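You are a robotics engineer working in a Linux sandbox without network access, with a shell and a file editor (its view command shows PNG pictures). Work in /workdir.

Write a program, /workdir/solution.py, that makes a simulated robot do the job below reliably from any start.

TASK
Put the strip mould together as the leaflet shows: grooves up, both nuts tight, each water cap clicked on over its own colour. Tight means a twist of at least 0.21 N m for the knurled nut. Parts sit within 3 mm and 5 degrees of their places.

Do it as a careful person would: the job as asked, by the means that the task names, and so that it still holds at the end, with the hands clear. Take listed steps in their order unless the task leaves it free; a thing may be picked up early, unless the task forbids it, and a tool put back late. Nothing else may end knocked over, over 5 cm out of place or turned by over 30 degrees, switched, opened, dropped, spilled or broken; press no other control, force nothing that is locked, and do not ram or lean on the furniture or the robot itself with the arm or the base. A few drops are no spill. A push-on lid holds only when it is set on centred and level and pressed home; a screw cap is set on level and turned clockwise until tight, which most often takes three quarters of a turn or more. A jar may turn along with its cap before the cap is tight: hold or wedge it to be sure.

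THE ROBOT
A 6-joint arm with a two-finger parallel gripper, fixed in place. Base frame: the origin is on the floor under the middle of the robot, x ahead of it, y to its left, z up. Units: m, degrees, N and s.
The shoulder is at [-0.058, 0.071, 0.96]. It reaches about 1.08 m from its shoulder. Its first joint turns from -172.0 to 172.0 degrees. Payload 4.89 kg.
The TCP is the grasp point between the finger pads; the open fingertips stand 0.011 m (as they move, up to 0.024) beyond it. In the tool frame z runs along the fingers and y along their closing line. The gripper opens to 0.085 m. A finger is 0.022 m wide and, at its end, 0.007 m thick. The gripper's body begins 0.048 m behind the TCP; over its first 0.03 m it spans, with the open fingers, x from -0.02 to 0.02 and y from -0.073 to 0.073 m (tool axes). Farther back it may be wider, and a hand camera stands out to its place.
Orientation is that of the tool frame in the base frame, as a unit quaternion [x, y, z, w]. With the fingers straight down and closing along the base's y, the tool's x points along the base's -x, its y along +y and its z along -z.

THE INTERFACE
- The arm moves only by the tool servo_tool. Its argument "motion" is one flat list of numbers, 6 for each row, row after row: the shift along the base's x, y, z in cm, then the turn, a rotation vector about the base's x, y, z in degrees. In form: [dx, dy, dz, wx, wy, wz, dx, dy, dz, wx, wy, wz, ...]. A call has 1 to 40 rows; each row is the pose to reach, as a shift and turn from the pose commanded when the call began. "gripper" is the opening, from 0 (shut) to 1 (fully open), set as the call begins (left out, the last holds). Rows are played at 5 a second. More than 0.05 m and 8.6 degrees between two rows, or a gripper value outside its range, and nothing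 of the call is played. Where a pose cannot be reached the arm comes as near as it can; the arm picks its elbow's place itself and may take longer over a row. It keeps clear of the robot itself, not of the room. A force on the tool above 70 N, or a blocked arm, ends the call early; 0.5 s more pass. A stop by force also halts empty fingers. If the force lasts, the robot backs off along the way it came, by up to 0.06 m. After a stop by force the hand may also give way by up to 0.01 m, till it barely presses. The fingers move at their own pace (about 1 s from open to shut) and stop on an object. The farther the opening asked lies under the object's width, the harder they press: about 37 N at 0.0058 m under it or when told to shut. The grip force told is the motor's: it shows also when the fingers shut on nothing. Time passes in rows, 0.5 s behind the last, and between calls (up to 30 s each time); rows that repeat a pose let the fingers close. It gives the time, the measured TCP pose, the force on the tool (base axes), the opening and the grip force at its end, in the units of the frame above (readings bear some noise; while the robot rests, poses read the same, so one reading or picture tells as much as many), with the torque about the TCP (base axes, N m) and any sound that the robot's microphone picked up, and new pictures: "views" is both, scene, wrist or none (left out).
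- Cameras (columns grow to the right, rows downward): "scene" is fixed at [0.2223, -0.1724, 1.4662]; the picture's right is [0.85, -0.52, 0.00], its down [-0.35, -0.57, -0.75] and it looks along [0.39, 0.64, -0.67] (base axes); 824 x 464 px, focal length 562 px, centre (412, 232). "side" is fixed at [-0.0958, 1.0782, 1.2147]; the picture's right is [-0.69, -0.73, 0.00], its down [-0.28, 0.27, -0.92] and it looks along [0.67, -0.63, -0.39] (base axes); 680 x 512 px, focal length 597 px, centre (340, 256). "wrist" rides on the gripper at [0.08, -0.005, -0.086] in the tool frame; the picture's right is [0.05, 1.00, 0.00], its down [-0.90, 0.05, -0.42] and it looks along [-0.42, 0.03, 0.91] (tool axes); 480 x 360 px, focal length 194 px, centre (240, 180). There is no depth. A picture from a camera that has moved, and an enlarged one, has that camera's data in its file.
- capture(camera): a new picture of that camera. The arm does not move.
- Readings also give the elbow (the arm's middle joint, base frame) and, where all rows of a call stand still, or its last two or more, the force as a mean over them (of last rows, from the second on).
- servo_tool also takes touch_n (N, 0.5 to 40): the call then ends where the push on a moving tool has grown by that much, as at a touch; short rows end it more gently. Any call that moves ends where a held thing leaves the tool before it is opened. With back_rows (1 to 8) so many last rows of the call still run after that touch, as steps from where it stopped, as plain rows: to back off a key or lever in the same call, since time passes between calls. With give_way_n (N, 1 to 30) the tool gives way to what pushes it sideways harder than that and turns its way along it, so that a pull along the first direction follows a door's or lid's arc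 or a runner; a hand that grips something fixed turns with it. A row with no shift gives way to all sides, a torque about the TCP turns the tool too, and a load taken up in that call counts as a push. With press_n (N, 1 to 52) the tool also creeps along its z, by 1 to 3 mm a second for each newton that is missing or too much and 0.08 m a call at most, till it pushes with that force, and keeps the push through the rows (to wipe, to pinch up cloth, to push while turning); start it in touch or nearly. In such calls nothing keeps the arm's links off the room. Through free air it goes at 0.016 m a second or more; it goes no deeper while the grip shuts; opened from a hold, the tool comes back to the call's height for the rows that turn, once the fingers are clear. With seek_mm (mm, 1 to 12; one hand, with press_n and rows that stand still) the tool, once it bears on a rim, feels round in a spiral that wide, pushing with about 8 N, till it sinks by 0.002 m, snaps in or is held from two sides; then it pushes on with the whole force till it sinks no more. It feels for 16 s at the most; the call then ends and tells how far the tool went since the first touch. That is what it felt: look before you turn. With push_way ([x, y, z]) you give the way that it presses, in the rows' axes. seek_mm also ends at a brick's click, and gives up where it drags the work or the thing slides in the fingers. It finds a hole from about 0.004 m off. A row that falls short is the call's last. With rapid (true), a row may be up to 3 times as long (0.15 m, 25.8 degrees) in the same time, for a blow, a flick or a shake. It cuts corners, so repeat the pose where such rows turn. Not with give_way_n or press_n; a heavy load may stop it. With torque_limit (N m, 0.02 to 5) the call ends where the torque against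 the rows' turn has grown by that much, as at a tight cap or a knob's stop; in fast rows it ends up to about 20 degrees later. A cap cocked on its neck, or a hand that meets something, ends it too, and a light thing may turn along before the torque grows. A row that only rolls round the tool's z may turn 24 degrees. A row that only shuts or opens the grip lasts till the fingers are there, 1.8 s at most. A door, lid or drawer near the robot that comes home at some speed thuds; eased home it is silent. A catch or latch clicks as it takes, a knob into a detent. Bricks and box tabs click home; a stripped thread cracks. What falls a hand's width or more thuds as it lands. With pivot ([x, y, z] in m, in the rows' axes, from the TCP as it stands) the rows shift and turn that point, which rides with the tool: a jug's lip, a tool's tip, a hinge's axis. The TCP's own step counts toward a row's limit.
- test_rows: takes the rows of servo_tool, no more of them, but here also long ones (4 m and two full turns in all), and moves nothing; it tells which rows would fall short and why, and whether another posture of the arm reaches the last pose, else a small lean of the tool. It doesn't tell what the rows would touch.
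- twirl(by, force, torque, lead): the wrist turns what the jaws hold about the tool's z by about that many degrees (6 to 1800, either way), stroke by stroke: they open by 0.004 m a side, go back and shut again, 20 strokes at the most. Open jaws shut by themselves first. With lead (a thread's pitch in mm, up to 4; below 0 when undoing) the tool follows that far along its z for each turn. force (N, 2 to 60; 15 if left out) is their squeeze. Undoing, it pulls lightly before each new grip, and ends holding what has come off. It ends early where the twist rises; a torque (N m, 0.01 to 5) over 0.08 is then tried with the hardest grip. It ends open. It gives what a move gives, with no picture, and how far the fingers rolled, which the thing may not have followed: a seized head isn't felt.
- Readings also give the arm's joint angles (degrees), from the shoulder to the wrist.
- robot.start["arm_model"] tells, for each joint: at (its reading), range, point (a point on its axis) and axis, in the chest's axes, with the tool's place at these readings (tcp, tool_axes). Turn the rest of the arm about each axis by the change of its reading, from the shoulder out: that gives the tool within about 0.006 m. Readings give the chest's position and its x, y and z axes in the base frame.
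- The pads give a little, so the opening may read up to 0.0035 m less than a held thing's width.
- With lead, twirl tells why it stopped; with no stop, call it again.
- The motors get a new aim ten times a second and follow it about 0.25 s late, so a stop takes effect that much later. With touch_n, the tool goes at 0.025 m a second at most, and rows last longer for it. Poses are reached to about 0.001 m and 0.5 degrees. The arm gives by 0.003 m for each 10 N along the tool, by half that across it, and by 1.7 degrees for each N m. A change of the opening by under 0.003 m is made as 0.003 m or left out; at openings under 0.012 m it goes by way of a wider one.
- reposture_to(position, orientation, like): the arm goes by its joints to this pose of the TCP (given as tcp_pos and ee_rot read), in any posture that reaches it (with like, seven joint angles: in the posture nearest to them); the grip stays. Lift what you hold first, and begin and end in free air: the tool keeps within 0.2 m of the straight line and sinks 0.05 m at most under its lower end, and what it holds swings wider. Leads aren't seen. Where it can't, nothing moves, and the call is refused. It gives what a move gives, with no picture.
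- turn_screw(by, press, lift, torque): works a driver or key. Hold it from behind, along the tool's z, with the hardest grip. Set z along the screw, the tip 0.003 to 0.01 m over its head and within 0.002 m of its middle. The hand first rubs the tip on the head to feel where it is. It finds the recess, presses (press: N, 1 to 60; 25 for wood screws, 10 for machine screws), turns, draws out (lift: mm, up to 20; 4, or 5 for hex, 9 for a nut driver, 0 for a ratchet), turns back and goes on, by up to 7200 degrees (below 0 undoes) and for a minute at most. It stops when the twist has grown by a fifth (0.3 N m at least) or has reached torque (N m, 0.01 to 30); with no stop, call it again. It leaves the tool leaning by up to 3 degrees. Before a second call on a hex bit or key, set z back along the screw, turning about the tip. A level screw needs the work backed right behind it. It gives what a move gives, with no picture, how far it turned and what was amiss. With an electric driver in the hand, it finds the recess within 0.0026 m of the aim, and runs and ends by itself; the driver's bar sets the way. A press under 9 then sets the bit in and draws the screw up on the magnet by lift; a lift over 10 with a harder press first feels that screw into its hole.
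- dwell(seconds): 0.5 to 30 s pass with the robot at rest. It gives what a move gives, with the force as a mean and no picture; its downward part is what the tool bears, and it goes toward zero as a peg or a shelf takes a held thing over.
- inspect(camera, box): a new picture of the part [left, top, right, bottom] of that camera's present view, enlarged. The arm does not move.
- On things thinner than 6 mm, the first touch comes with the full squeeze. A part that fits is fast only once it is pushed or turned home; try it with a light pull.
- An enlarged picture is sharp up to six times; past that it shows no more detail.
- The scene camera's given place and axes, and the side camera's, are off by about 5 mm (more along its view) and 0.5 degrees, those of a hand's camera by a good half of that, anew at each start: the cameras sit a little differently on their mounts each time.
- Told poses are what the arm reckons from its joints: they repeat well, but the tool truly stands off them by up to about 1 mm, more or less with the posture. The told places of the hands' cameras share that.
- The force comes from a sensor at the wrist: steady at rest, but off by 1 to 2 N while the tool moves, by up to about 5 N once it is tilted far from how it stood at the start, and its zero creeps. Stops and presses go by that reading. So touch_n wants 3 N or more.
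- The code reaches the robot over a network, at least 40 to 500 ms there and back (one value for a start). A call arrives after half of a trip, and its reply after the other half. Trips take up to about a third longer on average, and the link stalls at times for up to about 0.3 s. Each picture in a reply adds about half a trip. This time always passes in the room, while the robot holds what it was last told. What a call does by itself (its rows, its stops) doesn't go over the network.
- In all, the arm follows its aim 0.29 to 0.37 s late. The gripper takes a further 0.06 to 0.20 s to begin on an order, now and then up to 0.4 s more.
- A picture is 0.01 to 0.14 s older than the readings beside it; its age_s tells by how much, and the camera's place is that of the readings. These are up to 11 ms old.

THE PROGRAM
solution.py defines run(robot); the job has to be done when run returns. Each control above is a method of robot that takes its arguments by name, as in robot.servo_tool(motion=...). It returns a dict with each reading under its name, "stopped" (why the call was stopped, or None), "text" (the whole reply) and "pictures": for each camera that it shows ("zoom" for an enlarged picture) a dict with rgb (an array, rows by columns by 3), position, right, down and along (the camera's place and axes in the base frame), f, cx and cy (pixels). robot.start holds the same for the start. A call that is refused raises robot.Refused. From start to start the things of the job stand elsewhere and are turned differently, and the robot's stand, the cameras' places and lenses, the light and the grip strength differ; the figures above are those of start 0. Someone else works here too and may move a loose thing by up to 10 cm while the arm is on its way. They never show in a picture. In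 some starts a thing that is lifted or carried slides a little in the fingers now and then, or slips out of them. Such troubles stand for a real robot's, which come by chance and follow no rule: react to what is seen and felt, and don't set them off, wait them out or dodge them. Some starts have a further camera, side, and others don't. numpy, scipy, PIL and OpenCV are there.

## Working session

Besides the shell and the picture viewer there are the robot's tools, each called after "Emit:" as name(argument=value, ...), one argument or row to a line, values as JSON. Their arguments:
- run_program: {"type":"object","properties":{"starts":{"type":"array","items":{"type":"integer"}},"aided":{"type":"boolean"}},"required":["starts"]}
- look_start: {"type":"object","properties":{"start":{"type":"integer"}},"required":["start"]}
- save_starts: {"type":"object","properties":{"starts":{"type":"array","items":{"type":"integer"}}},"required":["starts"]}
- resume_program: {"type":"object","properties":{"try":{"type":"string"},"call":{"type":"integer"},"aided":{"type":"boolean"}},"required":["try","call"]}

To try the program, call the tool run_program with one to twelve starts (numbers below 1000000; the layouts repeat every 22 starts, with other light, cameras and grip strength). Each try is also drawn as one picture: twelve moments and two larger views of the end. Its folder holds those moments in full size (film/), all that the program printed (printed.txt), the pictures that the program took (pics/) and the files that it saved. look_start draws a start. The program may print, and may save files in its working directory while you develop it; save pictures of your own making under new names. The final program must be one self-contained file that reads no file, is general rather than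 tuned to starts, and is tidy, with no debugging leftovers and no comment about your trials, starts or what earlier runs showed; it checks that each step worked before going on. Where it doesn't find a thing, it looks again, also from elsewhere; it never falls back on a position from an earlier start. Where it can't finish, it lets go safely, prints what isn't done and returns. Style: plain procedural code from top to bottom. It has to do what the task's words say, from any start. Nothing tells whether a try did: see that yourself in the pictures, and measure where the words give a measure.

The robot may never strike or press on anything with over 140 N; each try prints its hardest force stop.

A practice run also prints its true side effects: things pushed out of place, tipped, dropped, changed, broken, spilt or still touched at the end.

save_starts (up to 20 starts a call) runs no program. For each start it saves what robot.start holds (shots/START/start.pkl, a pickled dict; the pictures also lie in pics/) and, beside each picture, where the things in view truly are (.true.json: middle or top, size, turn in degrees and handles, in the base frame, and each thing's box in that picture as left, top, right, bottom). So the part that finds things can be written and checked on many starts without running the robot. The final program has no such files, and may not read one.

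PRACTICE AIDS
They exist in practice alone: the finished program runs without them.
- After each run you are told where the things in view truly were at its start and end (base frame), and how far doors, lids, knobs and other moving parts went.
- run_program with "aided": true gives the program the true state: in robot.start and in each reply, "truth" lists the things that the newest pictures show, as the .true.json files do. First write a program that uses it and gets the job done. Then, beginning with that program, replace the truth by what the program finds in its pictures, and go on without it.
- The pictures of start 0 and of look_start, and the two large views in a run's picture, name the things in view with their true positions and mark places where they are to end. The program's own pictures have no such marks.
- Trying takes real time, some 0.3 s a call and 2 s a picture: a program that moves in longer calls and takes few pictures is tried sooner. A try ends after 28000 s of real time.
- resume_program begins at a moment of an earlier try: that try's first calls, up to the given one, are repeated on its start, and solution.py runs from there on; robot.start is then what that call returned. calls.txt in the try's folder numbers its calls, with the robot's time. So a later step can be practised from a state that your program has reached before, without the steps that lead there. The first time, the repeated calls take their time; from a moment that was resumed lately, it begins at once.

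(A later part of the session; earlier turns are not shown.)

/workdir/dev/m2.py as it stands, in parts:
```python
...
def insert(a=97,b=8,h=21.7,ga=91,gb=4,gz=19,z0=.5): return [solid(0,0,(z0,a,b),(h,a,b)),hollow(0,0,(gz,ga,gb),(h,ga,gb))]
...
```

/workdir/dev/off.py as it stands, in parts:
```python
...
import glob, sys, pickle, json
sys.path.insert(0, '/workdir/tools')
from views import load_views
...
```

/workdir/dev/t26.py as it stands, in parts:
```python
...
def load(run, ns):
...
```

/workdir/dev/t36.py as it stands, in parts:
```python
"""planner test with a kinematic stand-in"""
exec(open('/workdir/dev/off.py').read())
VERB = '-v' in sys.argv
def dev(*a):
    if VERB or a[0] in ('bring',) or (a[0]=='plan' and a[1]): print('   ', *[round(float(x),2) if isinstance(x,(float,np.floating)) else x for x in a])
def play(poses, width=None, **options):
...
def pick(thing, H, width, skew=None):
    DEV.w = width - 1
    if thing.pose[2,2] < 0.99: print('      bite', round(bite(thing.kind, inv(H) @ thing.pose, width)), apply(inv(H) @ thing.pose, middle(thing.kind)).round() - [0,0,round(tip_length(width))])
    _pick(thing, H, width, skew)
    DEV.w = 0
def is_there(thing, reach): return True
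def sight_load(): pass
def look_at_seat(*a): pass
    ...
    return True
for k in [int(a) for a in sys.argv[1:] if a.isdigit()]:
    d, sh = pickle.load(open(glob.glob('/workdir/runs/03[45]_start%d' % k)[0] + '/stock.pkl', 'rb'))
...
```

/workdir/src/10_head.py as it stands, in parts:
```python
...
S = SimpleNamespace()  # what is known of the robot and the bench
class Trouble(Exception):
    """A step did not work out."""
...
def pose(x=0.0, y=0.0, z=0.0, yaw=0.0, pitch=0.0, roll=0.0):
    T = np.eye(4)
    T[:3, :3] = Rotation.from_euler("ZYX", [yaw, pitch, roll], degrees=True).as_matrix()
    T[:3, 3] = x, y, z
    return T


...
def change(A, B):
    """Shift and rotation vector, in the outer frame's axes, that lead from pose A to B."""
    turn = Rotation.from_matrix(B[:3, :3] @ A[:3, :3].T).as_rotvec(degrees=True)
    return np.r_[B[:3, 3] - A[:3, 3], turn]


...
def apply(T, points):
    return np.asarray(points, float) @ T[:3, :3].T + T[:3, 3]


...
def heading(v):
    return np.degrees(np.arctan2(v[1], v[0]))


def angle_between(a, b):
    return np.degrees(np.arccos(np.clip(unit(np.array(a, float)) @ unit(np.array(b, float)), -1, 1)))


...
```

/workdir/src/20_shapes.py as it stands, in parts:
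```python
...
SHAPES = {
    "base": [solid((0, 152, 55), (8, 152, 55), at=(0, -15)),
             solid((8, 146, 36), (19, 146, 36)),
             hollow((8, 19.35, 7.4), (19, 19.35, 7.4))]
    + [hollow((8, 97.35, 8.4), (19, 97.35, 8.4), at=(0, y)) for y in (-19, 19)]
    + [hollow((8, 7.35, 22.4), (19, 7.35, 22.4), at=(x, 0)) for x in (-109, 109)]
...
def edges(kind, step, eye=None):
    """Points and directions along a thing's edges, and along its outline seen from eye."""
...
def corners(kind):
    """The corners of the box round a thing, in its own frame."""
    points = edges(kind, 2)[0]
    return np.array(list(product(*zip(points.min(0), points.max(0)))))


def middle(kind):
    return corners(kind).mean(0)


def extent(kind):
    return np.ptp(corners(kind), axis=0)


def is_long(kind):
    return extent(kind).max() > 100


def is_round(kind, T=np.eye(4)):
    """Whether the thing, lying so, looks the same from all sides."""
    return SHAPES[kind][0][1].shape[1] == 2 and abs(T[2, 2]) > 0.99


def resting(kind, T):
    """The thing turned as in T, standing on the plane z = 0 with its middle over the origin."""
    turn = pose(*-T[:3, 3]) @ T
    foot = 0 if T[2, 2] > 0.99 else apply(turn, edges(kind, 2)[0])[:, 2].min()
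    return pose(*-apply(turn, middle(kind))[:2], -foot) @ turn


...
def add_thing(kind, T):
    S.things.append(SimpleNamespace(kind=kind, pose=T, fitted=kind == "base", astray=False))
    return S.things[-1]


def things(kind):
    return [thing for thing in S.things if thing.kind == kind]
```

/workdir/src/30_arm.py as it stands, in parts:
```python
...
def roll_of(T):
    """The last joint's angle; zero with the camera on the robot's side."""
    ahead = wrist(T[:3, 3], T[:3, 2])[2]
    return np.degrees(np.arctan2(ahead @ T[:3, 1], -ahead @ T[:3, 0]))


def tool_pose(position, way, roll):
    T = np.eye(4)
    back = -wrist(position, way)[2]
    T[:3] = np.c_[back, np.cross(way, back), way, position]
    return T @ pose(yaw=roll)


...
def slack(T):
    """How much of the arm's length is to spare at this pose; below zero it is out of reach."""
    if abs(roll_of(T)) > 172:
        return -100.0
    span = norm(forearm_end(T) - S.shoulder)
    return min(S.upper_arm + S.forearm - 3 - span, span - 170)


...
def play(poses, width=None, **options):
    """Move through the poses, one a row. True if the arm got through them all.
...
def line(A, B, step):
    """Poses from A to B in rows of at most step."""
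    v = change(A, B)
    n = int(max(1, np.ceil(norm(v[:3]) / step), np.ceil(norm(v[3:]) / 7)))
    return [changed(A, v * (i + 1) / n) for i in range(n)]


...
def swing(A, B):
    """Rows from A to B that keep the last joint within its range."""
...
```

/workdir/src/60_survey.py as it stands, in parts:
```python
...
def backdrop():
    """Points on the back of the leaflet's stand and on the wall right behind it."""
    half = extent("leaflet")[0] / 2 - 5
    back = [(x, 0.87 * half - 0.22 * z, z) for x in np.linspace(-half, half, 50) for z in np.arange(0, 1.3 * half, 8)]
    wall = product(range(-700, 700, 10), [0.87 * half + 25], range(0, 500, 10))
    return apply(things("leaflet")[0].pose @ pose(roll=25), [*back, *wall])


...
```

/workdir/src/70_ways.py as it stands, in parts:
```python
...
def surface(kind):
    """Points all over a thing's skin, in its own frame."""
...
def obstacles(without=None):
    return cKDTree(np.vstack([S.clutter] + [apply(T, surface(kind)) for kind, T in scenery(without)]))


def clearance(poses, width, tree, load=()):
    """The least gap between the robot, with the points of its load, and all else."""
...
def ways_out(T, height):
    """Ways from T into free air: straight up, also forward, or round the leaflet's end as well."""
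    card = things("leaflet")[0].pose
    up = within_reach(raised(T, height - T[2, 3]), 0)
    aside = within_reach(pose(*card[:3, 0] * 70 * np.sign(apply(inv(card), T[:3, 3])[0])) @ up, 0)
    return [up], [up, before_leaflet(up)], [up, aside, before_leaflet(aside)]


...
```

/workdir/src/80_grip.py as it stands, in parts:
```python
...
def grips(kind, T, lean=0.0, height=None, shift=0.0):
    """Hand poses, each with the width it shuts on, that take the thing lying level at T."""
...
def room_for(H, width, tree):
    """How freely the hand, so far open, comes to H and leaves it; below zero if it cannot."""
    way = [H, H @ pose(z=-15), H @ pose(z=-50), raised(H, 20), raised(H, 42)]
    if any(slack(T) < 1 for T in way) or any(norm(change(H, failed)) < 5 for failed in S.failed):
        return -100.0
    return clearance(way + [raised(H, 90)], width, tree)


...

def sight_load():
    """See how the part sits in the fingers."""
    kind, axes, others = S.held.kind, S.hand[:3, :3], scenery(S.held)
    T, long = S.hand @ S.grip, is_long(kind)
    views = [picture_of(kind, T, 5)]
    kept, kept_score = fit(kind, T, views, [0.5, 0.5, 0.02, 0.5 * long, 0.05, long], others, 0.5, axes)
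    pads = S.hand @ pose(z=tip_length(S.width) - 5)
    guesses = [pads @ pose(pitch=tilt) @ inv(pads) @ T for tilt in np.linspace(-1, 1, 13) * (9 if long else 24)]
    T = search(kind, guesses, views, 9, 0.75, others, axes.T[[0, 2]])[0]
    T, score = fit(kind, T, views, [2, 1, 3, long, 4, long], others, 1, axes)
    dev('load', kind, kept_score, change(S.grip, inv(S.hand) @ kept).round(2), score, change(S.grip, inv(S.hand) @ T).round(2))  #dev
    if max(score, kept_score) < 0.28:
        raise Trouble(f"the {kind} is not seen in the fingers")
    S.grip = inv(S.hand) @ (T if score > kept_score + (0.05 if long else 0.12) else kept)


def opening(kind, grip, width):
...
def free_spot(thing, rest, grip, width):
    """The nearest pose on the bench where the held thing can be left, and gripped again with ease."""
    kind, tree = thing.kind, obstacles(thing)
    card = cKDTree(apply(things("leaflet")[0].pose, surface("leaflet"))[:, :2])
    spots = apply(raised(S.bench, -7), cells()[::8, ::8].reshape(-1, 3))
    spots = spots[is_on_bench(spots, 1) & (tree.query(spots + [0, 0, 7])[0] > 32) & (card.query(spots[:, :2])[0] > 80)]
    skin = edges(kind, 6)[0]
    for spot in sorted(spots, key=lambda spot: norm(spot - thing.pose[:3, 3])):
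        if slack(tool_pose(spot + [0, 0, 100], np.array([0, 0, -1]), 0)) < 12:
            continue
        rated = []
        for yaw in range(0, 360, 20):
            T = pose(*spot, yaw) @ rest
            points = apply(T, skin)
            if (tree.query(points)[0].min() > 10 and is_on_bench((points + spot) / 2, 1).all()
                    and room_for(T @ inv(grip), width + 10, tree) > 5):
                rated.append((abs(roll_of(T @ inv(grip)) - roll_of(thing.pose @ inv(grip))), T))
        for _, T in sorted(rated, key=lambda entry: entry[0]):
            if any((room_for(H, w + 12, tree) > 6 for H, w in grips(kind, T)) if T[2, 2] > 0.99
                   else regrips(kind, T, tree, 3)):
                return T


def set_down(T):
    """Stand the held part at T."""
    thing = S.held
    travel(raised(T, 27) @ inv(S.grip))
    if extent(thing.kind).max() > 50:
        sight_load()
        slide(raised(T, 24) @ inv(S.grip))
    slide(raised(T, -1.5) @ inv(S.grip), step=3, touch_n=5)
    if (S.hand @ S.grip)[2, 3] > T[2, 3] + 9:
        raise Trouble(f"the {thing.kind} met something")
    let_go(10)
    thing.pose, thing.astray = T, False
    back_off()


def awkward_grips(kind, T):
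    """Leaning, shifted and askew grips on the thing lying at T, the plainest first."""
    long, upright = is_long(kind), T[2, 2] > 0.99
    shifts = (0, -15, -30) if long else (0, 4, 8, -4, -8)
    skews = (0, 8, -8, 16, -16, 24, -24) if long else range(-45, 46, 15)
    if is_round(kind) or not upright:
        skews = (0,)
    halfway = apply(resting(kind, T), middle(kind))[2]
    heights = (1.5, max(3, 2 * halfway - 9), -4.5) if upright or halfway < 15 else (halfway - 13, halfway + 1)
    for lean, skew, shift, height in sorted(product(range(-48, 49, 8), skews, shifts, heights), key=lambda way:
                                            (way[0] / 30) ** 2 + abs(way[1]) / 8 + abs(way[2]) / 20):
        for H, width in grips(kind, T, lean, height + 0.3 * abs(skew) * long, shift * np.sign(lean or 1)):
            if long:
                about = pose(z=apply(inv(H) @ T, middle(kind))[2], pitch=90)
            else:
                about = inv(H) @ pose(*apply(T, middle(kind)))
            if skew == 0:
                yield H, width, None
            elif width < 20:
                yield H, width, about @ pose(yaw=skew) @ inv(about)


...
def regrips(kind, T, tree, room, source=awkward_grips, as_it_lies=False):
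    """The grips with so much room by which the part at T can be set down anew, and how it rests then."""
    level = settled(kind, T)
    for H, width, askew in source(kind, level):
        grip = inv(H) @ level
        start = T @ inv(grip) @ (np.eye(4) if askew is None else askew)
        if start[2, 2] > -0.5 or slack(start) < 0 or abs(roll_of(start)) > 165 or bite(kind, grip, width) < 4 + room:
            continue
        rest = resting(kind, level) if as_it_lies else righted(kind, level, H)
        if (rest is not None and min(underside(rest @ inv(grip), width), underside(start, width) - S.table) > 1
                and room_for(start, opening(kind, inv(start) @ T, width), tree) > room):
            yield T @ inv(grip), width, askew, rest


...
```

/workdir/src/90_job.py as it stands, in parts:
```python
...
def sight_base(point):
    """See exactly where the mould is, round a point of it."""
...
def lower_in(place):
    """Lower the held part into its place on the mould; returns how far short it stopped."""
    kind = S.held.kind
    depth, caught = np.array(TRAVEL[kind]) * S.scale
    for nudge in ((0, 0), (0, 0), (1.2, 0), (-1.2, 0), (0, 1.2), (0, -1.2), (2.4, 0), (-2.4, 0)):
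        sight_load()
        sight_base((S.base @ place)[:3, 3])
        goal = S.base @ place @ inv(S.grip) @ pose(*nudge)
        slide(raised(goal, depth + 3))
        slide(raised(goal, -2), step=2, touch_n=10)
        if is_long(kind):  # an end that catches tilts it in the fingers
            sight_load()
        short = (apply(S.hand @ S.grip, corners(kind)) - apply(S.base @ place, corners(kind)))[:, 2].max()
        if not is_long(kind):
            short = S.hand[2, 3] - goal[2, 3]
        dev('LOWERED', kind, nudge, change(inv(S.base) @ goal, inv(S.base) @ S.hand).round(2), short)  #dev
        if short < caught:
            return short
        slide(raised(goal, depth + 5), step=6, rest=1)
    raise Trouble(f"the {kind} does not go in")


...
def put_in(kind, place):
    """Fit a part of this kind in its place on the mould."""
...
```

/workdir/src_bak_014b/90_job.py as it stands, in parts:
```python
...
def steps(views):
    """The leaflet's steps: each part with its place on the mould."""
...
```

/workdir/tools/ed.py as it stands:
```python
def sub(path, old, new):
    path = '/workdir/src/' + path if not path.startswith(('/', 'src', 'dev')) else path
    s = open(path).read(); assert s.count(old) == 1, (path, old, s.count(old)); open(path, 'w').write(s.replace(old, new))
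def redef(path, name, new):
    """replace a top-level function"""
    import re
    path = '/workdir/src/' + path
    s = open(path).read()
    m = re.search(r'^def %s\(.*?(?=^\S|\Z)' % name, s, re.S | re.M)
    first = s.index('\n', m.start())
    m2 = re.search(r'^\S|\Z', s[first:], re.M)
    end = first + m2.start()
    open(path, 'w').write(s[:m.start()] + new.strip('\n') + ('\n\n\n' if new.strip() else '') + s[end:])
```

```bash
cd /workdir && cat dev/resume.py dev/e14.py; ls runs/036_start118 runs/036_start118/pics | head -20; tail -3 runs/036_start118/calls.txt
```

```text
def dev_resume(robot, folder, n):
    dev_load(robot, folder + '/stock.pkl')
    with open(folder + '/views.pkl', 'rb') as f:
        while True:
            d = pickle.load(f)
            if d['n'] == n: break
    S.__dict__.update(d['state']); note(robot.start); S.skins = {}; robot.start['pictures']['wrist'] = {'rgb': S.lens.rgb}
exec(open('/workdir/dev/cases.py').read())
def begin(robot):
    clock = robot.start['clock']
    run_, n, lost, more = min([(249.5, ('029_start82', 2, 'cavity insert', 1)), (315.2, ('029_start84', 3, 'end stop', 2)), (361.5, ('029_start87', 2, 'cavity insert', 1))], key=lambda c: abs(c[0] - clock))[1]
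    case(run_, 0)
    d, sh = pickle.load(open('/workdir/runs/' + run_ + '/stock.pkl', 'rb'))
    keep = S.first_views, S.first_scenery
    S.__dict__.update(d); S.first_views, S.first_scenery = keep
    S.robot, S.handled, S.in_vain, S.held, S.failed = robot, None, 0, None, []
    for t in S.things: t.astray = False
    assume_fitted(n, lost); S.steps = S.steps[:n + more]
    note(robot.start); S.aim = S.hand.copy(); S.skins = {}
    robot.start['pictures']['wrist'] = {'rgb': S.lens.rgb}
runs/036_start118:
calls.txt
film
film.png
pics
printed.txt
solution.py

runs/036_start118/pics:
000_scene.json
000_scene.png
000_side.json
000_side.png
000_wrist.json
000_wrist.png
001_zoom.json
001_zoom.png
002_zoom.json
002_zoom.png
003_zoom.json
512 620.8 s inspect
513 634.2 s servo_tool
514 635.9 s servo_tool
```

View /workdir/runs/036_start118/film.png

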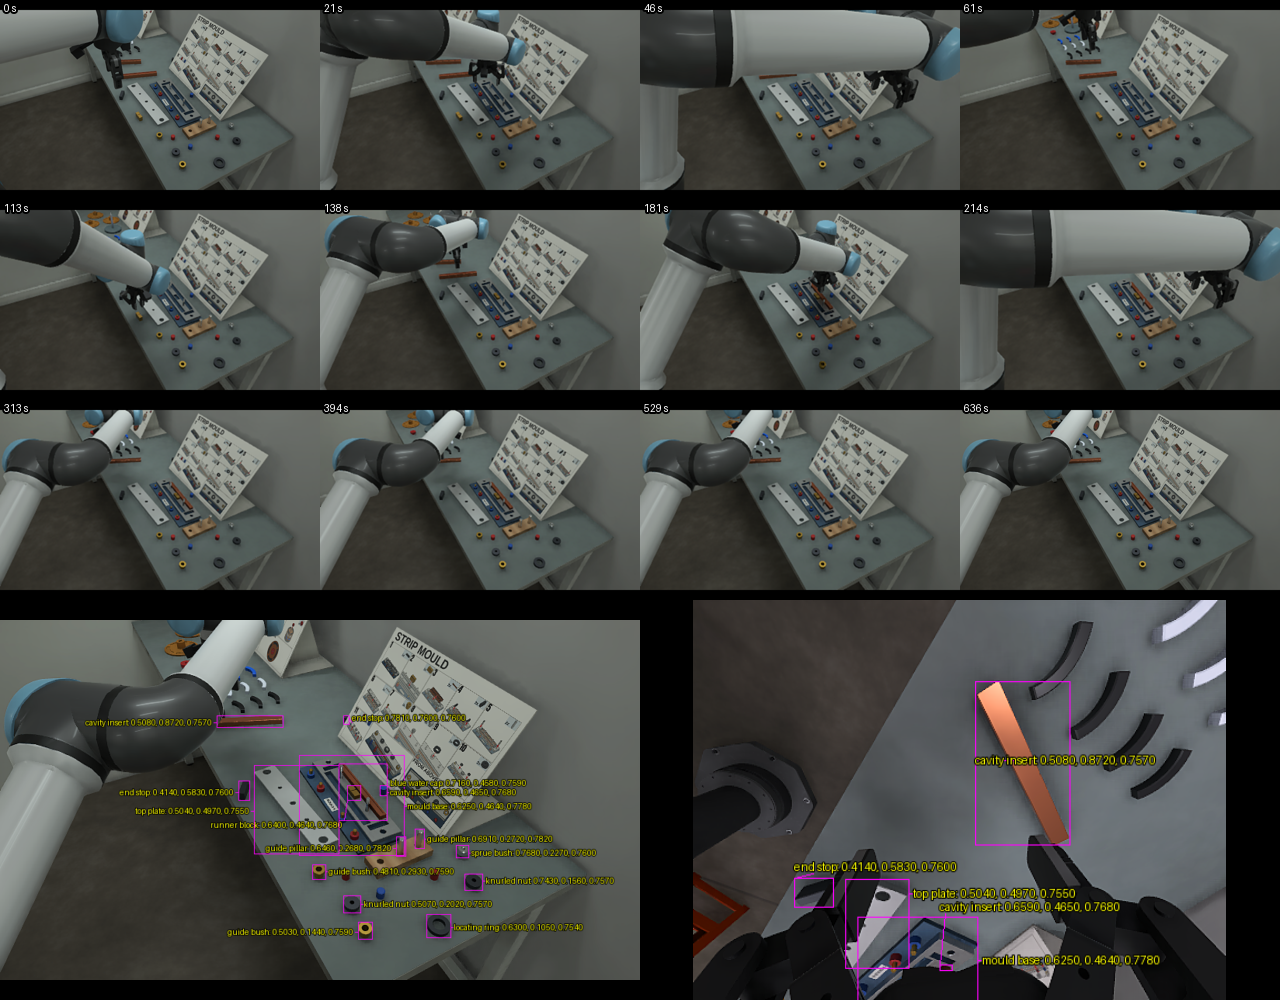

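```bash
cd /workdir && python3 - <<'E'
s = open('/workdir/dev/t36.py').read()
head = s[:s.index('for k in [int(a)')]
head = head.replace("    if thing.pose[2,2] < 0.99: print(", "    if VERB and thing.pose[2,2] < 0.99: print(")
head = head.replace("if VERB or a[0] in ('bring',) or (a[0]=='plan' and a[1]): print(", "if a[0] == 'bring': DEV.brings.append(a[2][0] + ('L' if a[3] else '') + ('s' if a[5] is not None else ''))\n    if VERB: print(")
open('/workdir/dev/t39.py', 'w').write(head.replace('planner test with a kinematic stand-in', 'planner test: parts toppled near where they start') + '''
def fresh(k):
    d, sh = pickle.load(open(glob.glob('/workdir/runs/03[45]_start%d' % k)[0] + '/stock.pkl', 'rb'))
    S.__dict__.clear(); S.__dict__.update(d); SHAPES['leaflet'] = sh['leaflet']; S.failed = []
    S.clutter = np.vstack([S.clutter, backdrop()]); DEV.rows = 0; DEV.w = 0; DEV.brings = []
def trial(k, j):
    rng = np.random.default_rng(k * 1000 + j)
    fresh(k)
    loose = [t for t in S.things if t.kind not in ('base', 'leaflet', 'rack')]
    card = things('leaflet')[0].pose @ pose(roll=25)
    def hard(t):
        c = apply(t.pose, middle(t.kind)); q = apply(inv(card), c)
        return slack(tool_pose(c + [0, 0, 60], np.array([0, 0, -1]), 0)) < 10 or q[1] > 20 and abs(q[0]) < extent('leaflet')[0] / 2 + 70
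    pool = [t for t in loose if hard(t)] or loose
    th = pool[j % len(pool)]; kind = th.kind
    n = max(i for i, (kk, _) in enumerate(S.steps) if kk == kind)
    for kk, place in S.steps[:n]:
        t = next((t for t in things(kk) if not t.fitted and t is not th), None) or add_thing(kk, np.eye(4))
        t.pose, t.fitted = S.base @ place, True
    faces = [(0, 90), (0, -90), (0, 180)] + ([] if is_long(kind) or is_round(kind) else [(90, 0)])
    if kind in ('locating ring', 'top plate'): faces = [(0, 0)]
    if kind == 'knurled nut': faces = [(0, 180)]
    if kind in ('end stop', 'guide pillar'): faces = faces[:2]
    tree = obstacles(th)
    for _ in range(50):
        pitch, roll = faces[rng.integers(len(faces))]
        yaw = rng.uniform(0, 360) if is_round(kind) else heading(th.pose[:, 0]) + rng.normal(0, 5 if is_long(kind) else 20)
        T = pose(*apply(th.pose, middle(kind))[:2] + rng.normal(0, 14, 2), S.table, yaw) @ resting(kind, pose(pitch=pitch, roll=roll))
        if tree.query(apply(T, surface(kind)))[0].min() > 3: break
    else: return
    th.pose, th.astray = T, True
    t0 = time.time(); result = 'ok'
    try: put_in(kind, S.steps[n][1])
    except Trouble as t: result = 'TROUBLE ' + str(t)
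    print(k, j, 'layout', k % 22, kind, (pitch, roll), apply(inv(card), T[:3, 3]).round()[:2], DEV.brings, '%.0f s' % (time.time() - t0), result, flush=True)
if __name__ == '__main__':
  for a in sys.argv[1:]:
    if a[0] != '-':
        k, _, js = a.partition(':')
        for j in (map(int, js.split(',')) if js else range(4)): trial(int(k), j)
''')
E
python3 - <<'E'
import sys; sys.path.insert(0,'/workdir/tools')
from ed import *
sub('80_grip.py', '''    if is_round(kind) or not upright:
        skews = (0,)''', '''    if is_round(kind):
        skews = (0,)''')
sub('80_grip.py', '''            elif width < 20:''', '''            elif width < 25:''')
E
(timeout 570 python3 dev/t39.py $(seq 92 102) > /tmp/p1.txt 2>&1 &) ; timeout 560 python3 dev/t39.py $(seq 103 113) > /tmp/p2.txt 2>&1; sleep 10; cat /tmp/p1.txt /tmp/p2.txt | cut -c1-150
```

```text
92 0 layout 4 cavity insert (0, 90) [-343. -194.] ['a', 'a'] 3 s ok
92 1 layout 4 knurled nut (0, 180) [245.  23.] ['a', 'a'] 54 s ok
92 2 layout 4 cavity insert (0, 90) [-315. -165.] ['a', 'a'] 4 s ok
92 3 layout 4 knurled nut (0, 180) [244.  23.] ['a', 'a'] 88 s ok
93 0 layout 5 cavity insert (0, 180) [-372.  -86.] ['as', 'as'] 11 s ok
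93 1 layout 5 red cap (0, -90) [284.  85.] ['aL'] 13 s TROUBLE there is no clear way
93 2 layout 5 guide bush (0, 180) [287.  67.] ['a', 'a'] 28 s ok
93 3 layout 5 runner block (0, -90) [-291. -214.] ['aL', 'a'] 72 s ok
94 0 layout 6 cavity insert (0, 180) [-251.  -70.] ['a', 'as'] 8 s ok
94 1 layout 6 guide bush (0, 90) [-307.    5.] ['aL', 'a'] 21 s ok
103 0 layout 15 sprue bush (0, 180) [276.  54.] ['a', 'a'] 11 s ok
103 1 layout 15 end stop (0, -90) [-320.   55.] ['aLs', 'a'] 38 s ok
103 2 layout 15 sprue bush (0, -90) [271.  55.] ['aL', 'a'] 5 s ok
103 3 layout 15 end stop (0, 90) [-335.   57.] ['a'] 11 s ok
104 0 layout 16 top plate (0, 0) [ -33. -228.] [] 0 s ok
104 1 layout 16 cavity insert (0, 180) [-230. -123.] ['a', 'a'] 5 s ok
104 2 layout 16 cavity insert (0, 90) [-190. -218.] ['a', 'a'] 6 s ok
104 3 layout 16 red cap (0, -90) [ 318. -173.] ['a'] 2 s ok
105 0 layout 17 cavity insert (0, 90) [-297.   12.] ['a', 'a'] 12 s ok
105 1 layout 17 blue cap (0, 180) [245.  98.] ['a', 'a'] 6 s ok
105 2 layout 17 runner block (0, 180) [-414. -136.] ['a', 'a'] 128 s ok
105 3 layout 17 cavity insert (0, -90) [-322.   -5.] ['a', 'a'] 4 s ok
106 0 layout 18 runner block (90, 0) [-456.  -53.] ['a'] 3 s ok
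106 1 layout 18 end stop (0, 90) [-342.  -53.] ['aL', 'a'] 35 s ok
106 2 layout 18 runner block (0, 90) [-445.  -97.] ['aL', 'a'] 99 s ok
106 3 layout 18 end stop (0, -90) [-350.  -91.] ['aL', 'a'] 22 s ok
107 0 layout 19 cavity insert (0, 180) [-223. -130.] ['a', 'as'] 9 s ok
107 1 layout 19 cavity insert (0, 180) [-354. -221.] ['a', 'as'] 9 s ok
107 2 layout 19 end stop (0, 90) [-359. -115.] ['a'] 3 s ok
107 3 layout 19 cavity insert (0, 180) [-234.  -99.] ['a', 'as'] 9 s ok
108 0 layout 20 cavity insert (0, -90) [-283.  -28.] ['a', 'a'] 5 s ok
108 1 layout 20 cavity insert (0, 180) [-261.  -80.] ['a', 'as'] 9 s ok
108 2 layout 20 cavity insert (0, -90) [-272.  -79.] ['a', 'a'] 5 s ok
108 3 layout 20 cavity insert (0, 90) [-267.  -65.] ['a', 'as'] 19 s ok
109 0 layout 21 cavity insert (0, 180) [-336.  -21.] ['a', 'as'] 9 s ok
109 1 layout 21 knurled nut (0, 180) [291.  77.] ['a', 'a'] 52 s ok
109 2 layout 21 sprue bush (0, 90) [291. 130.] ['aL'] 32 s TROUBLE there is no clear way
109 3 layout 21 end stop (0, 90) [-404.  -93.] ['a'] 2 s ok
```

```bash
cd /workdir && timeout 500 python3 -m cProfile -s cumtime dev/t39.py 106:1 109:2 2>&1 | head -45 | cut -c1-150
```

```text
106 1 layout 18 end stop (0, 90) [-342.  -53.] ['aL', 'a'] 55 s ok
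109 2 layout 21 sprue bush (0, 90) [291. 130.] ['aL'] 42 s TROUBLE there is no clear way
         102131946 function calls (102114155 primitive calls) in 97.837 seconds

   Ordered by: cumulative time

   ncalls  tottime  percall  cumtime  percall filename:lineno(function)
    540/1    0.007    0.000   97.840   97.840 {built-in method builtins.exec}
        1    0.001    0.001   97.840   97.840 t39.py:1(<module>)
        2    0.011    0.006   97.223   48.612 t39.py:39(trial)
        2    0.000    0.000   96.982   48.491 90_job.py:129(put_in)
        2    0.000    0.000   96.974   48.487 90_job.py:114(fetch)
        3    0.002    0.001   95.549   31.850 80_grip.py:241(bring_round)
       34    0.226    0.007   70.128    2.063 80_grip.py:227(regrips)
    27464    0.336    0.000   50.785    0.002 80_grip.py:169(awkward_grips)
    90463   14.645    0.000   49.468    0.001 20_shapes.py:61(edges)
    70811    0.482    0.000   40.715    0.001 20_shapes.py:93(corners)
        3    0.073    0.024   35.091   11.697 80_grip.py:131(free_spot)
  328/274    0.000    0.000   34.659    0.126 {built-in method builtins.any}
    59021    0.049    0.000   34.579    0.001 20_shapes.py:99(middle)
        7    0.007    0.001   25.898    3.700 70_ways.py:42(travel)
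     9791    0.492    0.000   25.466    0.003 80_grip.py:9(grips)
        4    0.000    0.000   24.636    6.159 t39.py:20(pick)
        4    0.000    0.000   24.636    6.159 80_grip.py:91(pick)
  1305751    0.302    0.000   24.577    0.000 {built-in method builtins.all}
     9554    0.026    0.000   24.123    0.003 70_ways.py:64(<genexpr>)
     9385    0.057    0.000   23.236    0.002 70_ways.py:49(is_clear)
     9472   15.617    0.002   20.127    0.002 70_ways.py:18(clearance)
     9965    0.146    0.000   11.668    0.001 20_shapes.py:116(resting)
  2970292    6.575    0.000   11.188    0.000 _linalg.py:2623(norm)
  1460398    3.033    0.000    9.388    0.000 10_head.py:63(unit)
    12356    0.305    0.000    9.102    0.001 80_grip.py:210(righted)
  1305544    4.555    0.000    7.944    0.000 _shape_base_impl.py:1211(tile)
   114723    1.129    0.000    7.389    0.000 30_arm.py:17(wrist)
    11716    0.018    0.000    6.757    0.001 80_grip.py:215(uprightness)
    11747    0.011    0.000    6.754    0.001 20_shapes.py:107(is_long)
    11760    0.018    0.000    6.730    0.001 20_shapes.py:103(extent)
   407872    4.405    0.000    6.203    0.000 _index_tricks_impl.py:344(__getitem__)
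    37641    0.164    0.000    5.676    0.000 30_arm.py:49(slack)
   130146    1.698    0.000    5.384    0.000 numeric.py:1556(cross)
   243645    2.879    0.000    4.168    0.000 10_head.py:27(pose)
     9837    0.278    0.000    4.163    0.000 30_arm.py:79(robot_balls)
    54050    0.356    0.000    4.155    0.000 30_arm.py:26(roll_of)
    14569    0.830    0.000    4.124    0.000 80_grip.py:24(bite)
  2039585    3.422    0.000    3.422    0.000 {method 'reduce' of 'numpy.ufunc' objects}
```

```bash
cd /workdir && python3 - <<'E'
import sys; sys.path.insert(0,'/workdir/tools')
from ed import *
sub('20_shapes.py', '''    points = edges(kind, 2)[0]
    return np.array(list(product(*zip(points.min(0), points.max(0)))))''', '''    points = np.array([(x + side * level[1], y + side * level[-1], level[0])
                       for (x, y), levels, _ in SHAPES[kind] for level in levels for side in (-1, 1)])
    return np.array(list(product(*zip(points.min(0), points.max(0))))) * S.scale''')
sub('80_grip.py', '''    if is_round(kind):
        skews = (0,)''', '''    if is_round(kind) or abs(T[2, 0]) > 0.9:
        skews = (0,)''')
sub('80_grip.py', '''        grip = inv(H) @ level
        start =''', '''        if askew is not None and level[2, 2] < 0.99 and not as_it_lies:  # too loose a hold to tip it by
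            continue
        grip = inv(H) @ level
        start =''')
E
cat > dev/t40.py <<'E'
__name__ = 'x'
exec(open('/workdir/dev/t39.py').read())
_travel = travel
def travel(goal, width=None):
    try: return _travel(goal, width)
    except Trouble:
        card = things('leaflet')[0].pose @ pose(roll=25); tree = obstacles(S.held)
        w = max(S.width, width or 0)
        print('held', S.held and S.held.kind, 'widths', S.width, width, 'half', extent('leaflet')[0] / 2, 'goal', change(np.eye(4), inv(card) @ goal).round(), 'way', (inv(card) @ goal)[:3, 2].round(2), 'roll', roll_of(goal))
        for way in ways_out(goal, S.table + 150):
            rows = [goal] + line(goal, way[0], 20) + [T for A, B in zip(way, way[1:]) for T in swing(A, B)]
            print([(round(clearance([T], w, tree)), round(clearance([T], width or w, tree))) for T in rows])
        raise
for a in sys.argv[1:]: trial(*map(int, a.split(':')))
E
time python3 dev/t40.py 109:2 93:1
```

```text
held None widths 84.8 30.97504422740556 half 226.12728880996565 goal [ 291.  131.   70. -114.  131.    8.] way [ 0.02  0.14 -0.99] roll 0.38682222744081335
[(15, 20), (11, 17), (8, 13), (3, 7), (-2, 4)]
[(15, 20), (11, 17), (8, 13), (3, 7), (-2, 4), (-6, 7), (3, 17), (27, 42), (52, 66), (144, 132), (144, 132), (144, 132), (144, 132)]
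[(15, 20), (11, 17), (8, 13), (3, 7), (-2, 4), (32, 34), (35, 35), (144, 132), (144, 132), (144, 132), (144, 132), (144, 132), (144, 132), (144, 132), (144, 132)]
109 2 layout 21 sprue bush (0, 90) [291. 130.] ['aL'] 28 s TROUBLE there is no clear way
held None widths 85.0 28.07870689817969 half 226.5349808436354 goal [ 292.   89.   70. -152.   96.   -0.] way [ 0.  0. -1.] roll -27.506178002377506
[(1, 10), (-1, 10), (2, 14), (12, 19), (21, 24)]
[(1, 10), (-1, 10), (2, 14), (12, 19), (21, 24), (39, 39), (145, 132), (145, 132), (145, 132), (145, 132), (145, 132)]
[(1, 10), (-1, 10), (2, 14), (12, 19), (21, 24), (44, 56), (145, 132), (145, 132), (145, 132), (145, 132), (145, 132), (145, 132), (145, 132)]
93 1 layout 5 red cap (0, -90) [284.  85.] ['aL'] 12 s TROUBLE there is no clear way
real	0m40.248s
user	0m39.620s
sys	0m0.101s
```

```bash
cd /workdir && python3 - <<'E'
import sys; sys.path.insert(0,'/workdir/tools')
from ed import *
sub('70_ways.py', '''    tree = obstacles(S.held)
    load =''', '''    if width is not None and width < S.width - 20:
        play([S.aim], width)
    tree = obstacles(S.held)
    load =''')
sub('80_grip.py', '''    """See how the part sits in the fingers."""''', '''    """See how the part sits in the fingers; False if it is not seen there."""''')
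sub('80_grip.py', '''    if max(score, kept_score) < 0.28:
        raise Trouble(f"the {kind} is not seen in the fingers")
    S.grip = inv(S.hand) @ (T if score > kept_score + (0.05 if long else 0.12) else kept)
''', '''    if max(score, kept_score) < 0.28:
        return False
    S.grip = inv(S.hand) @ (T if score > kept_score + (0.05 if long else 0.12) else kept)
    return True
''')
sub('80_grip.py', '''    if extent(thing.kind).max() > 50:
        sight_load()
''', '''    if extent(thing.kind).max() > 50 and sight_load():
''')
sub('90_job.py', '''        sight_load()
        sight_base(''', '''        if not sight_load():
            raise Trouble(f"the {kind} is not seen in the fingers")
        sight_base(''')
sub('90_job.py', '''        if is_long(kind):  # an end that catches tilts it in the fingers
            sight_load()
        short = (apply(S.hand @ S.grip, corners(kind)) - apply(S.base @ place, corners(kind)))[:, 2].max()
        if not is_long(kind):
            short = S.hand[2, 3] - goal[2, 3]
''', '''        short = S.hand[2, 3] - goal[2, 3]
        if is_long(kind):  # an end that catches tilts it in the fingers
            short = apply(S.hand @ S.grip - S.base @ place, corners(kind))[:, 2].max() if sight_load() else np.inf
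''')
E
grep -n "sight_load" src/*.py | cut -c1-160
(timeout 1500 python3 dev/t39.py $(seq 93 102) > /tmp/p1.txt 2>&1 &) ; timeout 560 python3 dev/t39.py $(seq 109 113) > /tmp/p2.txt 2>&1; sleep 10; cat /tmp/p1.txt /tmp/p2.txt | cut -c1-150
```

```text
src/80_grip.py:62:def sight_load():
src/80_grip.py:159:    if extent(thing.kind).max() > 50 and sight_load():
src/90_job.py:48:        if not sight_load():
src/90_job.py:56:            short = apply(S.hand @ S.grip - S.base @ place, corners(kind))[:, 2].max() if sight_load() else np.inf
93 0 layout 5 cavity insert (0, 180) [-372.  -86.] ['aLs', 'a', 'a'] 16 s TROUBLE the cavity insert is not seen in the fingers
93 1 layout 5 red cap (0, -90) [284.  85.] ['aL', 'a'] 4 s TROUBLE the red cap is not seen in the fingers
93 2 layout 5 guide bush (0, 180) [286.  67.] ['a', 'a'] 17 s TROUBLE the guide bush is not seen in the fingers
93 3 layout 5 runner block (0, -90) [-291. -214.] ['aL', 'a'] 23 s TROUBLE the runner block is not seen in the fingers
94 0 layout 6 cavity insert (0, 180) [-251.  -70.] ['a', 'a'] 19 s TROUBLE the cavity insert is not seen in the fingers
94 1 layout 6 guide bush (0, 90) [-307.    5.] ['aL', 'a'] 13 s TROUBLE the guide bush is not seen in the fingers
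109 0 layout 21 cavity insert (0, 180) [-336.  -21.] ['a', 'a'] 28 s TROUBLE the cavity insert is not seen in the fingers
109 1 layout 21 knurled nut (0, 180) [291.  77.] ['a', 'a'] 33 s TROUBLE the knurled nut is not seen in the fingers
109 2 layout 21 sprue bush (0, 90) [291. 130.] ['aL', 'a'] 9 s TROUBLE the sprue bush is not seen in the fingers
109 3 layout 21 end stop (0, 90) [-404.  -93.] ['a'] 2 s TROUBLE the end stop is not seen in the fingers
110 0 layout 0 cavity insert (0, 180) [-222. -168.] ['a', 'a'] 19 s TROUBLE the cavity insert is not seen in the fingers
110 1 layout 0 red cap (0, 180) [-323. -113.] ['a', 'a'] 39 s TROUBLE the red cap is not seen in the fingers
110 2 layout 0 knurled nut (0, 180) [-260.  -52.] ['a', 'a'] 7 s TROUBLE the knurled nut is not seen in the fingers
110 3 layout 0 end stop (0, 90) [-231. -246.] ['aL', 'a'] 24 s TROUBLE the end stop is not seen in the fingers
111 0 layout 1 locating ring (0, 0) [-312.   67.] ['a'] 6 s TROUBLE the locating ring is not seen in the fingers
111 1 layout 1 locating ring (0, 0) [-321.   32.] ['a'] 6 s TROUBLE the locating ring is not seen in the fingers
111 2 layout 1 locating ring (0, 0) [-320.   47.] ['a'] 6 s TROUBLE the locating ring is not seen in the fingers
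111 3 layout 1 locating ring (0, 0) [-288.   43.] ['a'] 6 s TROUBLE the locating ring is not seen in the fingers
112 0 layout 2 cavity insert (0, 90) [-403.    9.] ['aLs', 'a', 'a'] 12 s TROUBLE the cavity insert is not seen in the fingers
112 1 layout 2 cavity insert (0, 180) [-393.   62.] ['aLs', 'a', 'a'] 42 s TROUBLE the cavity insert is not seen in the fingers
112 2 layout 2 cavity insert (0, -90) [-427.   32.] ['aLs', 'a', 'a'] 10 s TROUBLE the cavity insert is not seen in the fingers
112 3 layout 2 cavity insert (0, -90) [-429.   23.] ['aLs', 'a', 'a'] 10 s TROUBLE the cavity insert is not seen in the fingers
113 0 layout 3 end stop (0, -90) [-392.  -62.] ['aL', 'a'] 61 s TROUBLE the end stop is not seen in the fingers
113 1 layout 3 end stop (0, -90) [-392.  -57.] ['aL', 'a'] 65 s TROUBLE the end stop is not seen in the fingers
113 2 layout 3 end stop (0, 90) [-405.  -43.] ['a'] 2 s TROUBLE the end stop is not seen in the fingers
113 3 layout 3 end stop (0, -90) [-399.  -68.] ['aL', 'a'] 15 s TROUBLE the end stop is not seen in the fingers
```

```bash
cd /workdir && pkill -f t39.py; sed -i 's/def sight_load(): pass/def sight_load(): return True/' dev/t39.py dev/t36.py && cat > dev/t41.py <<'E'
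__name__ = 'x'
exec(open('/workdir/dev/t39.py').read())
_regrips, _free = regrips, free_spot
def regrips(kind, T, tree, room, *a):
    if room == 3:
        t0 = time.time(); r = list(islice(_regrips(kind, T, tree, room, *a), 1))
        DEV.c += 1
        if DEV.c < 25 or r: print('      test', apply(inv(S.base), T[:3, 3]).round(), T[2, :3].round(1), round(heading(T[:, 2])), bool(r), '%.1f' % (time.time() - t0), flush=True)
        return iter(r)
    return _regrips(kind, T, tree, room, *a)
def free_spot(thing, rest, grip, width):
    DEV.c = 0
    H = rest @ inv(grip)
    print('   free_spot', thing.kind, rest[2, :3].round(1), 'lean', angle_between(H[:3, 2], [0, 0, -1]).round(), width.round(), flush=True)
    r = _free(thing, rest, grip, width); print('   tests', DEV.c); return r
for a in sys.argv[1:]: trial(*map(int, a.split(':')))
E
(timeout 100 python3 dev/t41.py 109:1 > /tmp/p2.txt 2>&1 &); timeout 100 python3 dev/t41.py 94:2; cat /tmp/p2.txt
```

```text
   free_spot guide bush [ 0.  0. -1.] lean 32.0 23.0
      test [295. 145.  19.] [ 0.  0. -1.] 0 False 2.1
      test [295. 145.  19.] [ 0.  0. -1.] 0 False 2.1
      test [295. 145.  19.] [ 0.  0. -1.] 0 False 2.1
      test [295. 145.  19.] [ 0.  0. -1.] 0 False 2.1
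      test [295. 145.  19.] [ 0.  0. -1.] 0 False 2.1
      test [295. 145.  19.] [ 0.  0. -1.] 0 False 2.0
      test [295. 145.  19.] [ 0.  0. -1.] 0 False 2.1
      test [311. 145.  19.] [ 0.  0. -1.] 0 False 2.1
      test [311. 145.  19.] [ 0.  0. -1.] 0 False 2.1
      test [311. 145.  19.] [ 0.  0. -1.] 0 False 2.0
      test [311. 145.  19.] [ 0.  0. -1.] 0 False 2.1
      test [311. 145.  19.] [ 0.  0. -1.] 0 False 2.1
      test [311. 145.  19.] [ 0.  0. -1.] 0 False 2.0
      test [311. 145.  19.] [ 0.  0. -1.] 0 False 2.0
      test [311. 145.  19.] [ 0.  0. -1.] 0 False 2.0
      test [327. 145.  19.] [ 0.  0. -1.] 0 False 2.0
      test [327. 145.  19.] [ 0.  0. -1.] 0 False 2.0
      test [327. 145.  19.] [ 0.  0. -1.] 0 False 2.0
      test [327. 145.  19.] [ 0.  0. -1.] 0 False 2.0
      test [327. 145.  19.] [ 0.  0. -1.] 0 False 2.0
      test [327. 145.  19.] [ 0.  0. -1.] 0 False 2.0
      test [327. 145.  19.] [ 0.  0. -1.] 0 False 2.0
      test [327. 145.  19.] [ 0.  0. -1.] 0 False 2.0
      test [327. 145.  19.] [ 0.  0. -1.] 0 False 2.0
   free_spot knurled nut [-0.9 -0.5 -0. ] lean 50.0 28.0
      test [366.  80.  14.] [-0.9 -0.5 -0. ] 82 False 0.5
      test [341.  59.  14.] [-0.9 -0.5 -0. ] -18 False 0.4
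      test [343.  58.  14.] [-0.9 -0.5 -0. ] 2 False 0.5
      test [345.  59.  14.] [-0.9 -0.5 -0. ] 22 False 0.5
      test [347.  60.  14.] [-0.9 -0.5 -0. ] 42 False 0.5
      test [349.  62.  14.] [-0.9 -0.5 -0. ] 62 False 0.4
      test [350.  64.  14.] [-0.9 -0.5 -0. ] 82 False 0.5
      test [361.  59.  14.] [-0.9 -0.5 -0. ] 22 False 0.5
      test [363.  60.  14.] [-0.9 -0.5 -0. ] 42 False 0.5
      test [365.  62.  14.] [-0.9 -0.5 -0. ] 62 False 0.4
      test [366.  64.  14.] [-0.9 -0.5 -0. ] 82 False 0.5
      test [341.  43.  14.] [-0.9 -0.5 -0. ] -18 False 0.5
      test [343.  42.  14.] [-0.9 -0.5 -0. ] 2 False 0.5
      test [345.  43.  14.] [-0.9 -0.5 -0. ] 22 False 0.5
      test [347.  44.  14.] [-0.9 -0.5 -0. ] 42 False 0.5
      test [349.  46.  14.] [-0.9 -0.5 -0. ] 62 False 0.5
      test [350.  48.  14.] [-0.9 -0.5 -0. ] 82 False 0.5
      test [355.  44.  14.] [-0.9 -0.5 -0. ] -38 False 0.5
      test [357.  43.  14.] [-0.9 -0.5 -0. ] -18 False 0.4
      test [359.  42.  14.] [-0.9 -0.5 -0. ] 2 False 0.5
      test [361.  43.  14.] [-0.9 -0.5 -0. ] 22 False 0.5
      test [363.  44.  14.] [-0.9 -0.5 -0. ] 42 False 0.5
      test [365.  46.  14.] [-0.9 -0.5 -0. ] 62 False 0.5
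      test [366.  48.  14.] [-0.9 -0.5 -0. ] 82 False 0.5
      test [366.  18.  14.] [-0.9 -0.5 -0. ] 102 True 0.4
   tests 55
   free_spot knurled nut [-0. -0.  1.] lean 50.0 28.0
   tests 0
109 1 layout 21 knurled nut (0, 180) [291.  77.] ['a', 'a'] 32 s ok
```

```bash
cd /workdir && python3 - <<'E'
import sys; sys.path.insert(0,'/workdir/tools')
from ed import *
sub('80_grip.py', '''    skin = edges(kind, 6)[0]
    for spot in sorted(spots, key=lambda spot: norm(spot - thing.pose[:3, 3])):
        if slack(tool_pose(spot + [0, 0, 100], np.array([0, 0, -1]), 0)) < 12:
            continue
''', '''    skin, poor = edges(kind, 6)[0], []
    for spot in sorted(spots, key=lambda spot: norm(spot - thing.pose[:3, 3])):
        if (slack(tool_pose(spot + [0, 0, 100], np.array([0, 0, -1]), 0)) < 12
                or any(norm(spot - other) < 50 for other in poor)):
            continue
''')
sub('80_grip.py', '''        for _, T in sorted(rated, key=lambda entry: entry[0]):
            if any((room_for(H, w + 12, tree) > 6 for H, w in grips(kind, T)) if T[2, 2] > 0.99
                   else regrips(kind, T, tree, 3)):
                return T
''', '''        for _, T in sorted(rated, key=lambda entry: entry[0])[:1 if is_round(kind, rest) else None]:
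            if rest[2, 2] > 0.99:
                if any(room_for(H, w + 12, tree) > 6 for H, w in grips(kind, T)):
                    return T
            elif any(regrips(kind, T, tree, 3)):
                return T
            else:
                poor.append(spot)
''')
E
(timeout 1500 python3 dev/t39.py 94:2,3 $(seq 95 98) > /tmp/p1.txt 2>&1 &) ; timeout 560 python3 dev/t39.py $(seq 99 102) 92:1,3 > /tmp/p2.txt 2>&1; sleep 10; cat /tmp/p1.txt /tmp/p2.txt | cut -c1-150
```

```text
99 0 layout 11 runner block (0, 90) [-365.   38.] ['a'] 2 s ok
99 1 layout 11 knurled nut (0, 180) [250.  74.] ['a', 'a'] 3 s ok
99 2 layout 11 runner block (0, 90) [-379.   53.] ['a'] 2 s ok
99 3 layout 11 knurled nut (0, 180) [257.  66.] ['a', 'a'] 3 s ok
100 0 layout 12 cavity insert (0, 90) [-348.  -88.] ['a', 'a'] 4 s ok
100 1 layout 12 red cap (0, -90) [290. 104.] ['aL', 'a'] 8 s ok
100 2 layout 12 blue cap (0, -90) [-404. -230.] ['aL', 'a'] 4 s ok
100 3 layout 12 guide bush (0, -90) [243.  44.] ['aL', 'a'] 6 s ok
101 0 layout 13 guide bush (0, 180) [-293.   36.] ['a', 'a'] 8 s ok
101 1 layout 13 guide bush (0, 180) [-242.   61.] ['a', 'a'] 12 s ok
101 2 layout 13 guide bush (0, -90) [-246.   59.] ['a'] 1 s ok
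101 3 layout 13 guide bush (0, -90) [-293.   42.] ['aL', 'a'] 7 s ok
102 0 layout 14 cavity insert (0, 90) [-325. -116.] ['a', 'a'] 5 s ok
102 1 layout 14 runner block (90, 0) [-262.  -80.] ['aL', 'a'] 4 s ok
102 2 layout 14 knurled nut (0, 180) [320. 105.] ['a', 'a'] 9 s ok
102 3 layout 14 end stop (0, -90) [-217.    1.] ['aLs', 'a'] 18 s ok
92 1 layout 4 knurled nut (0, 180) [245.  23.] ['a', 'a'] 11 s ok
92 3 layout 4 knurled nut (0, 180) [244.  23.] ['a', 'a'] 13 s ok
```

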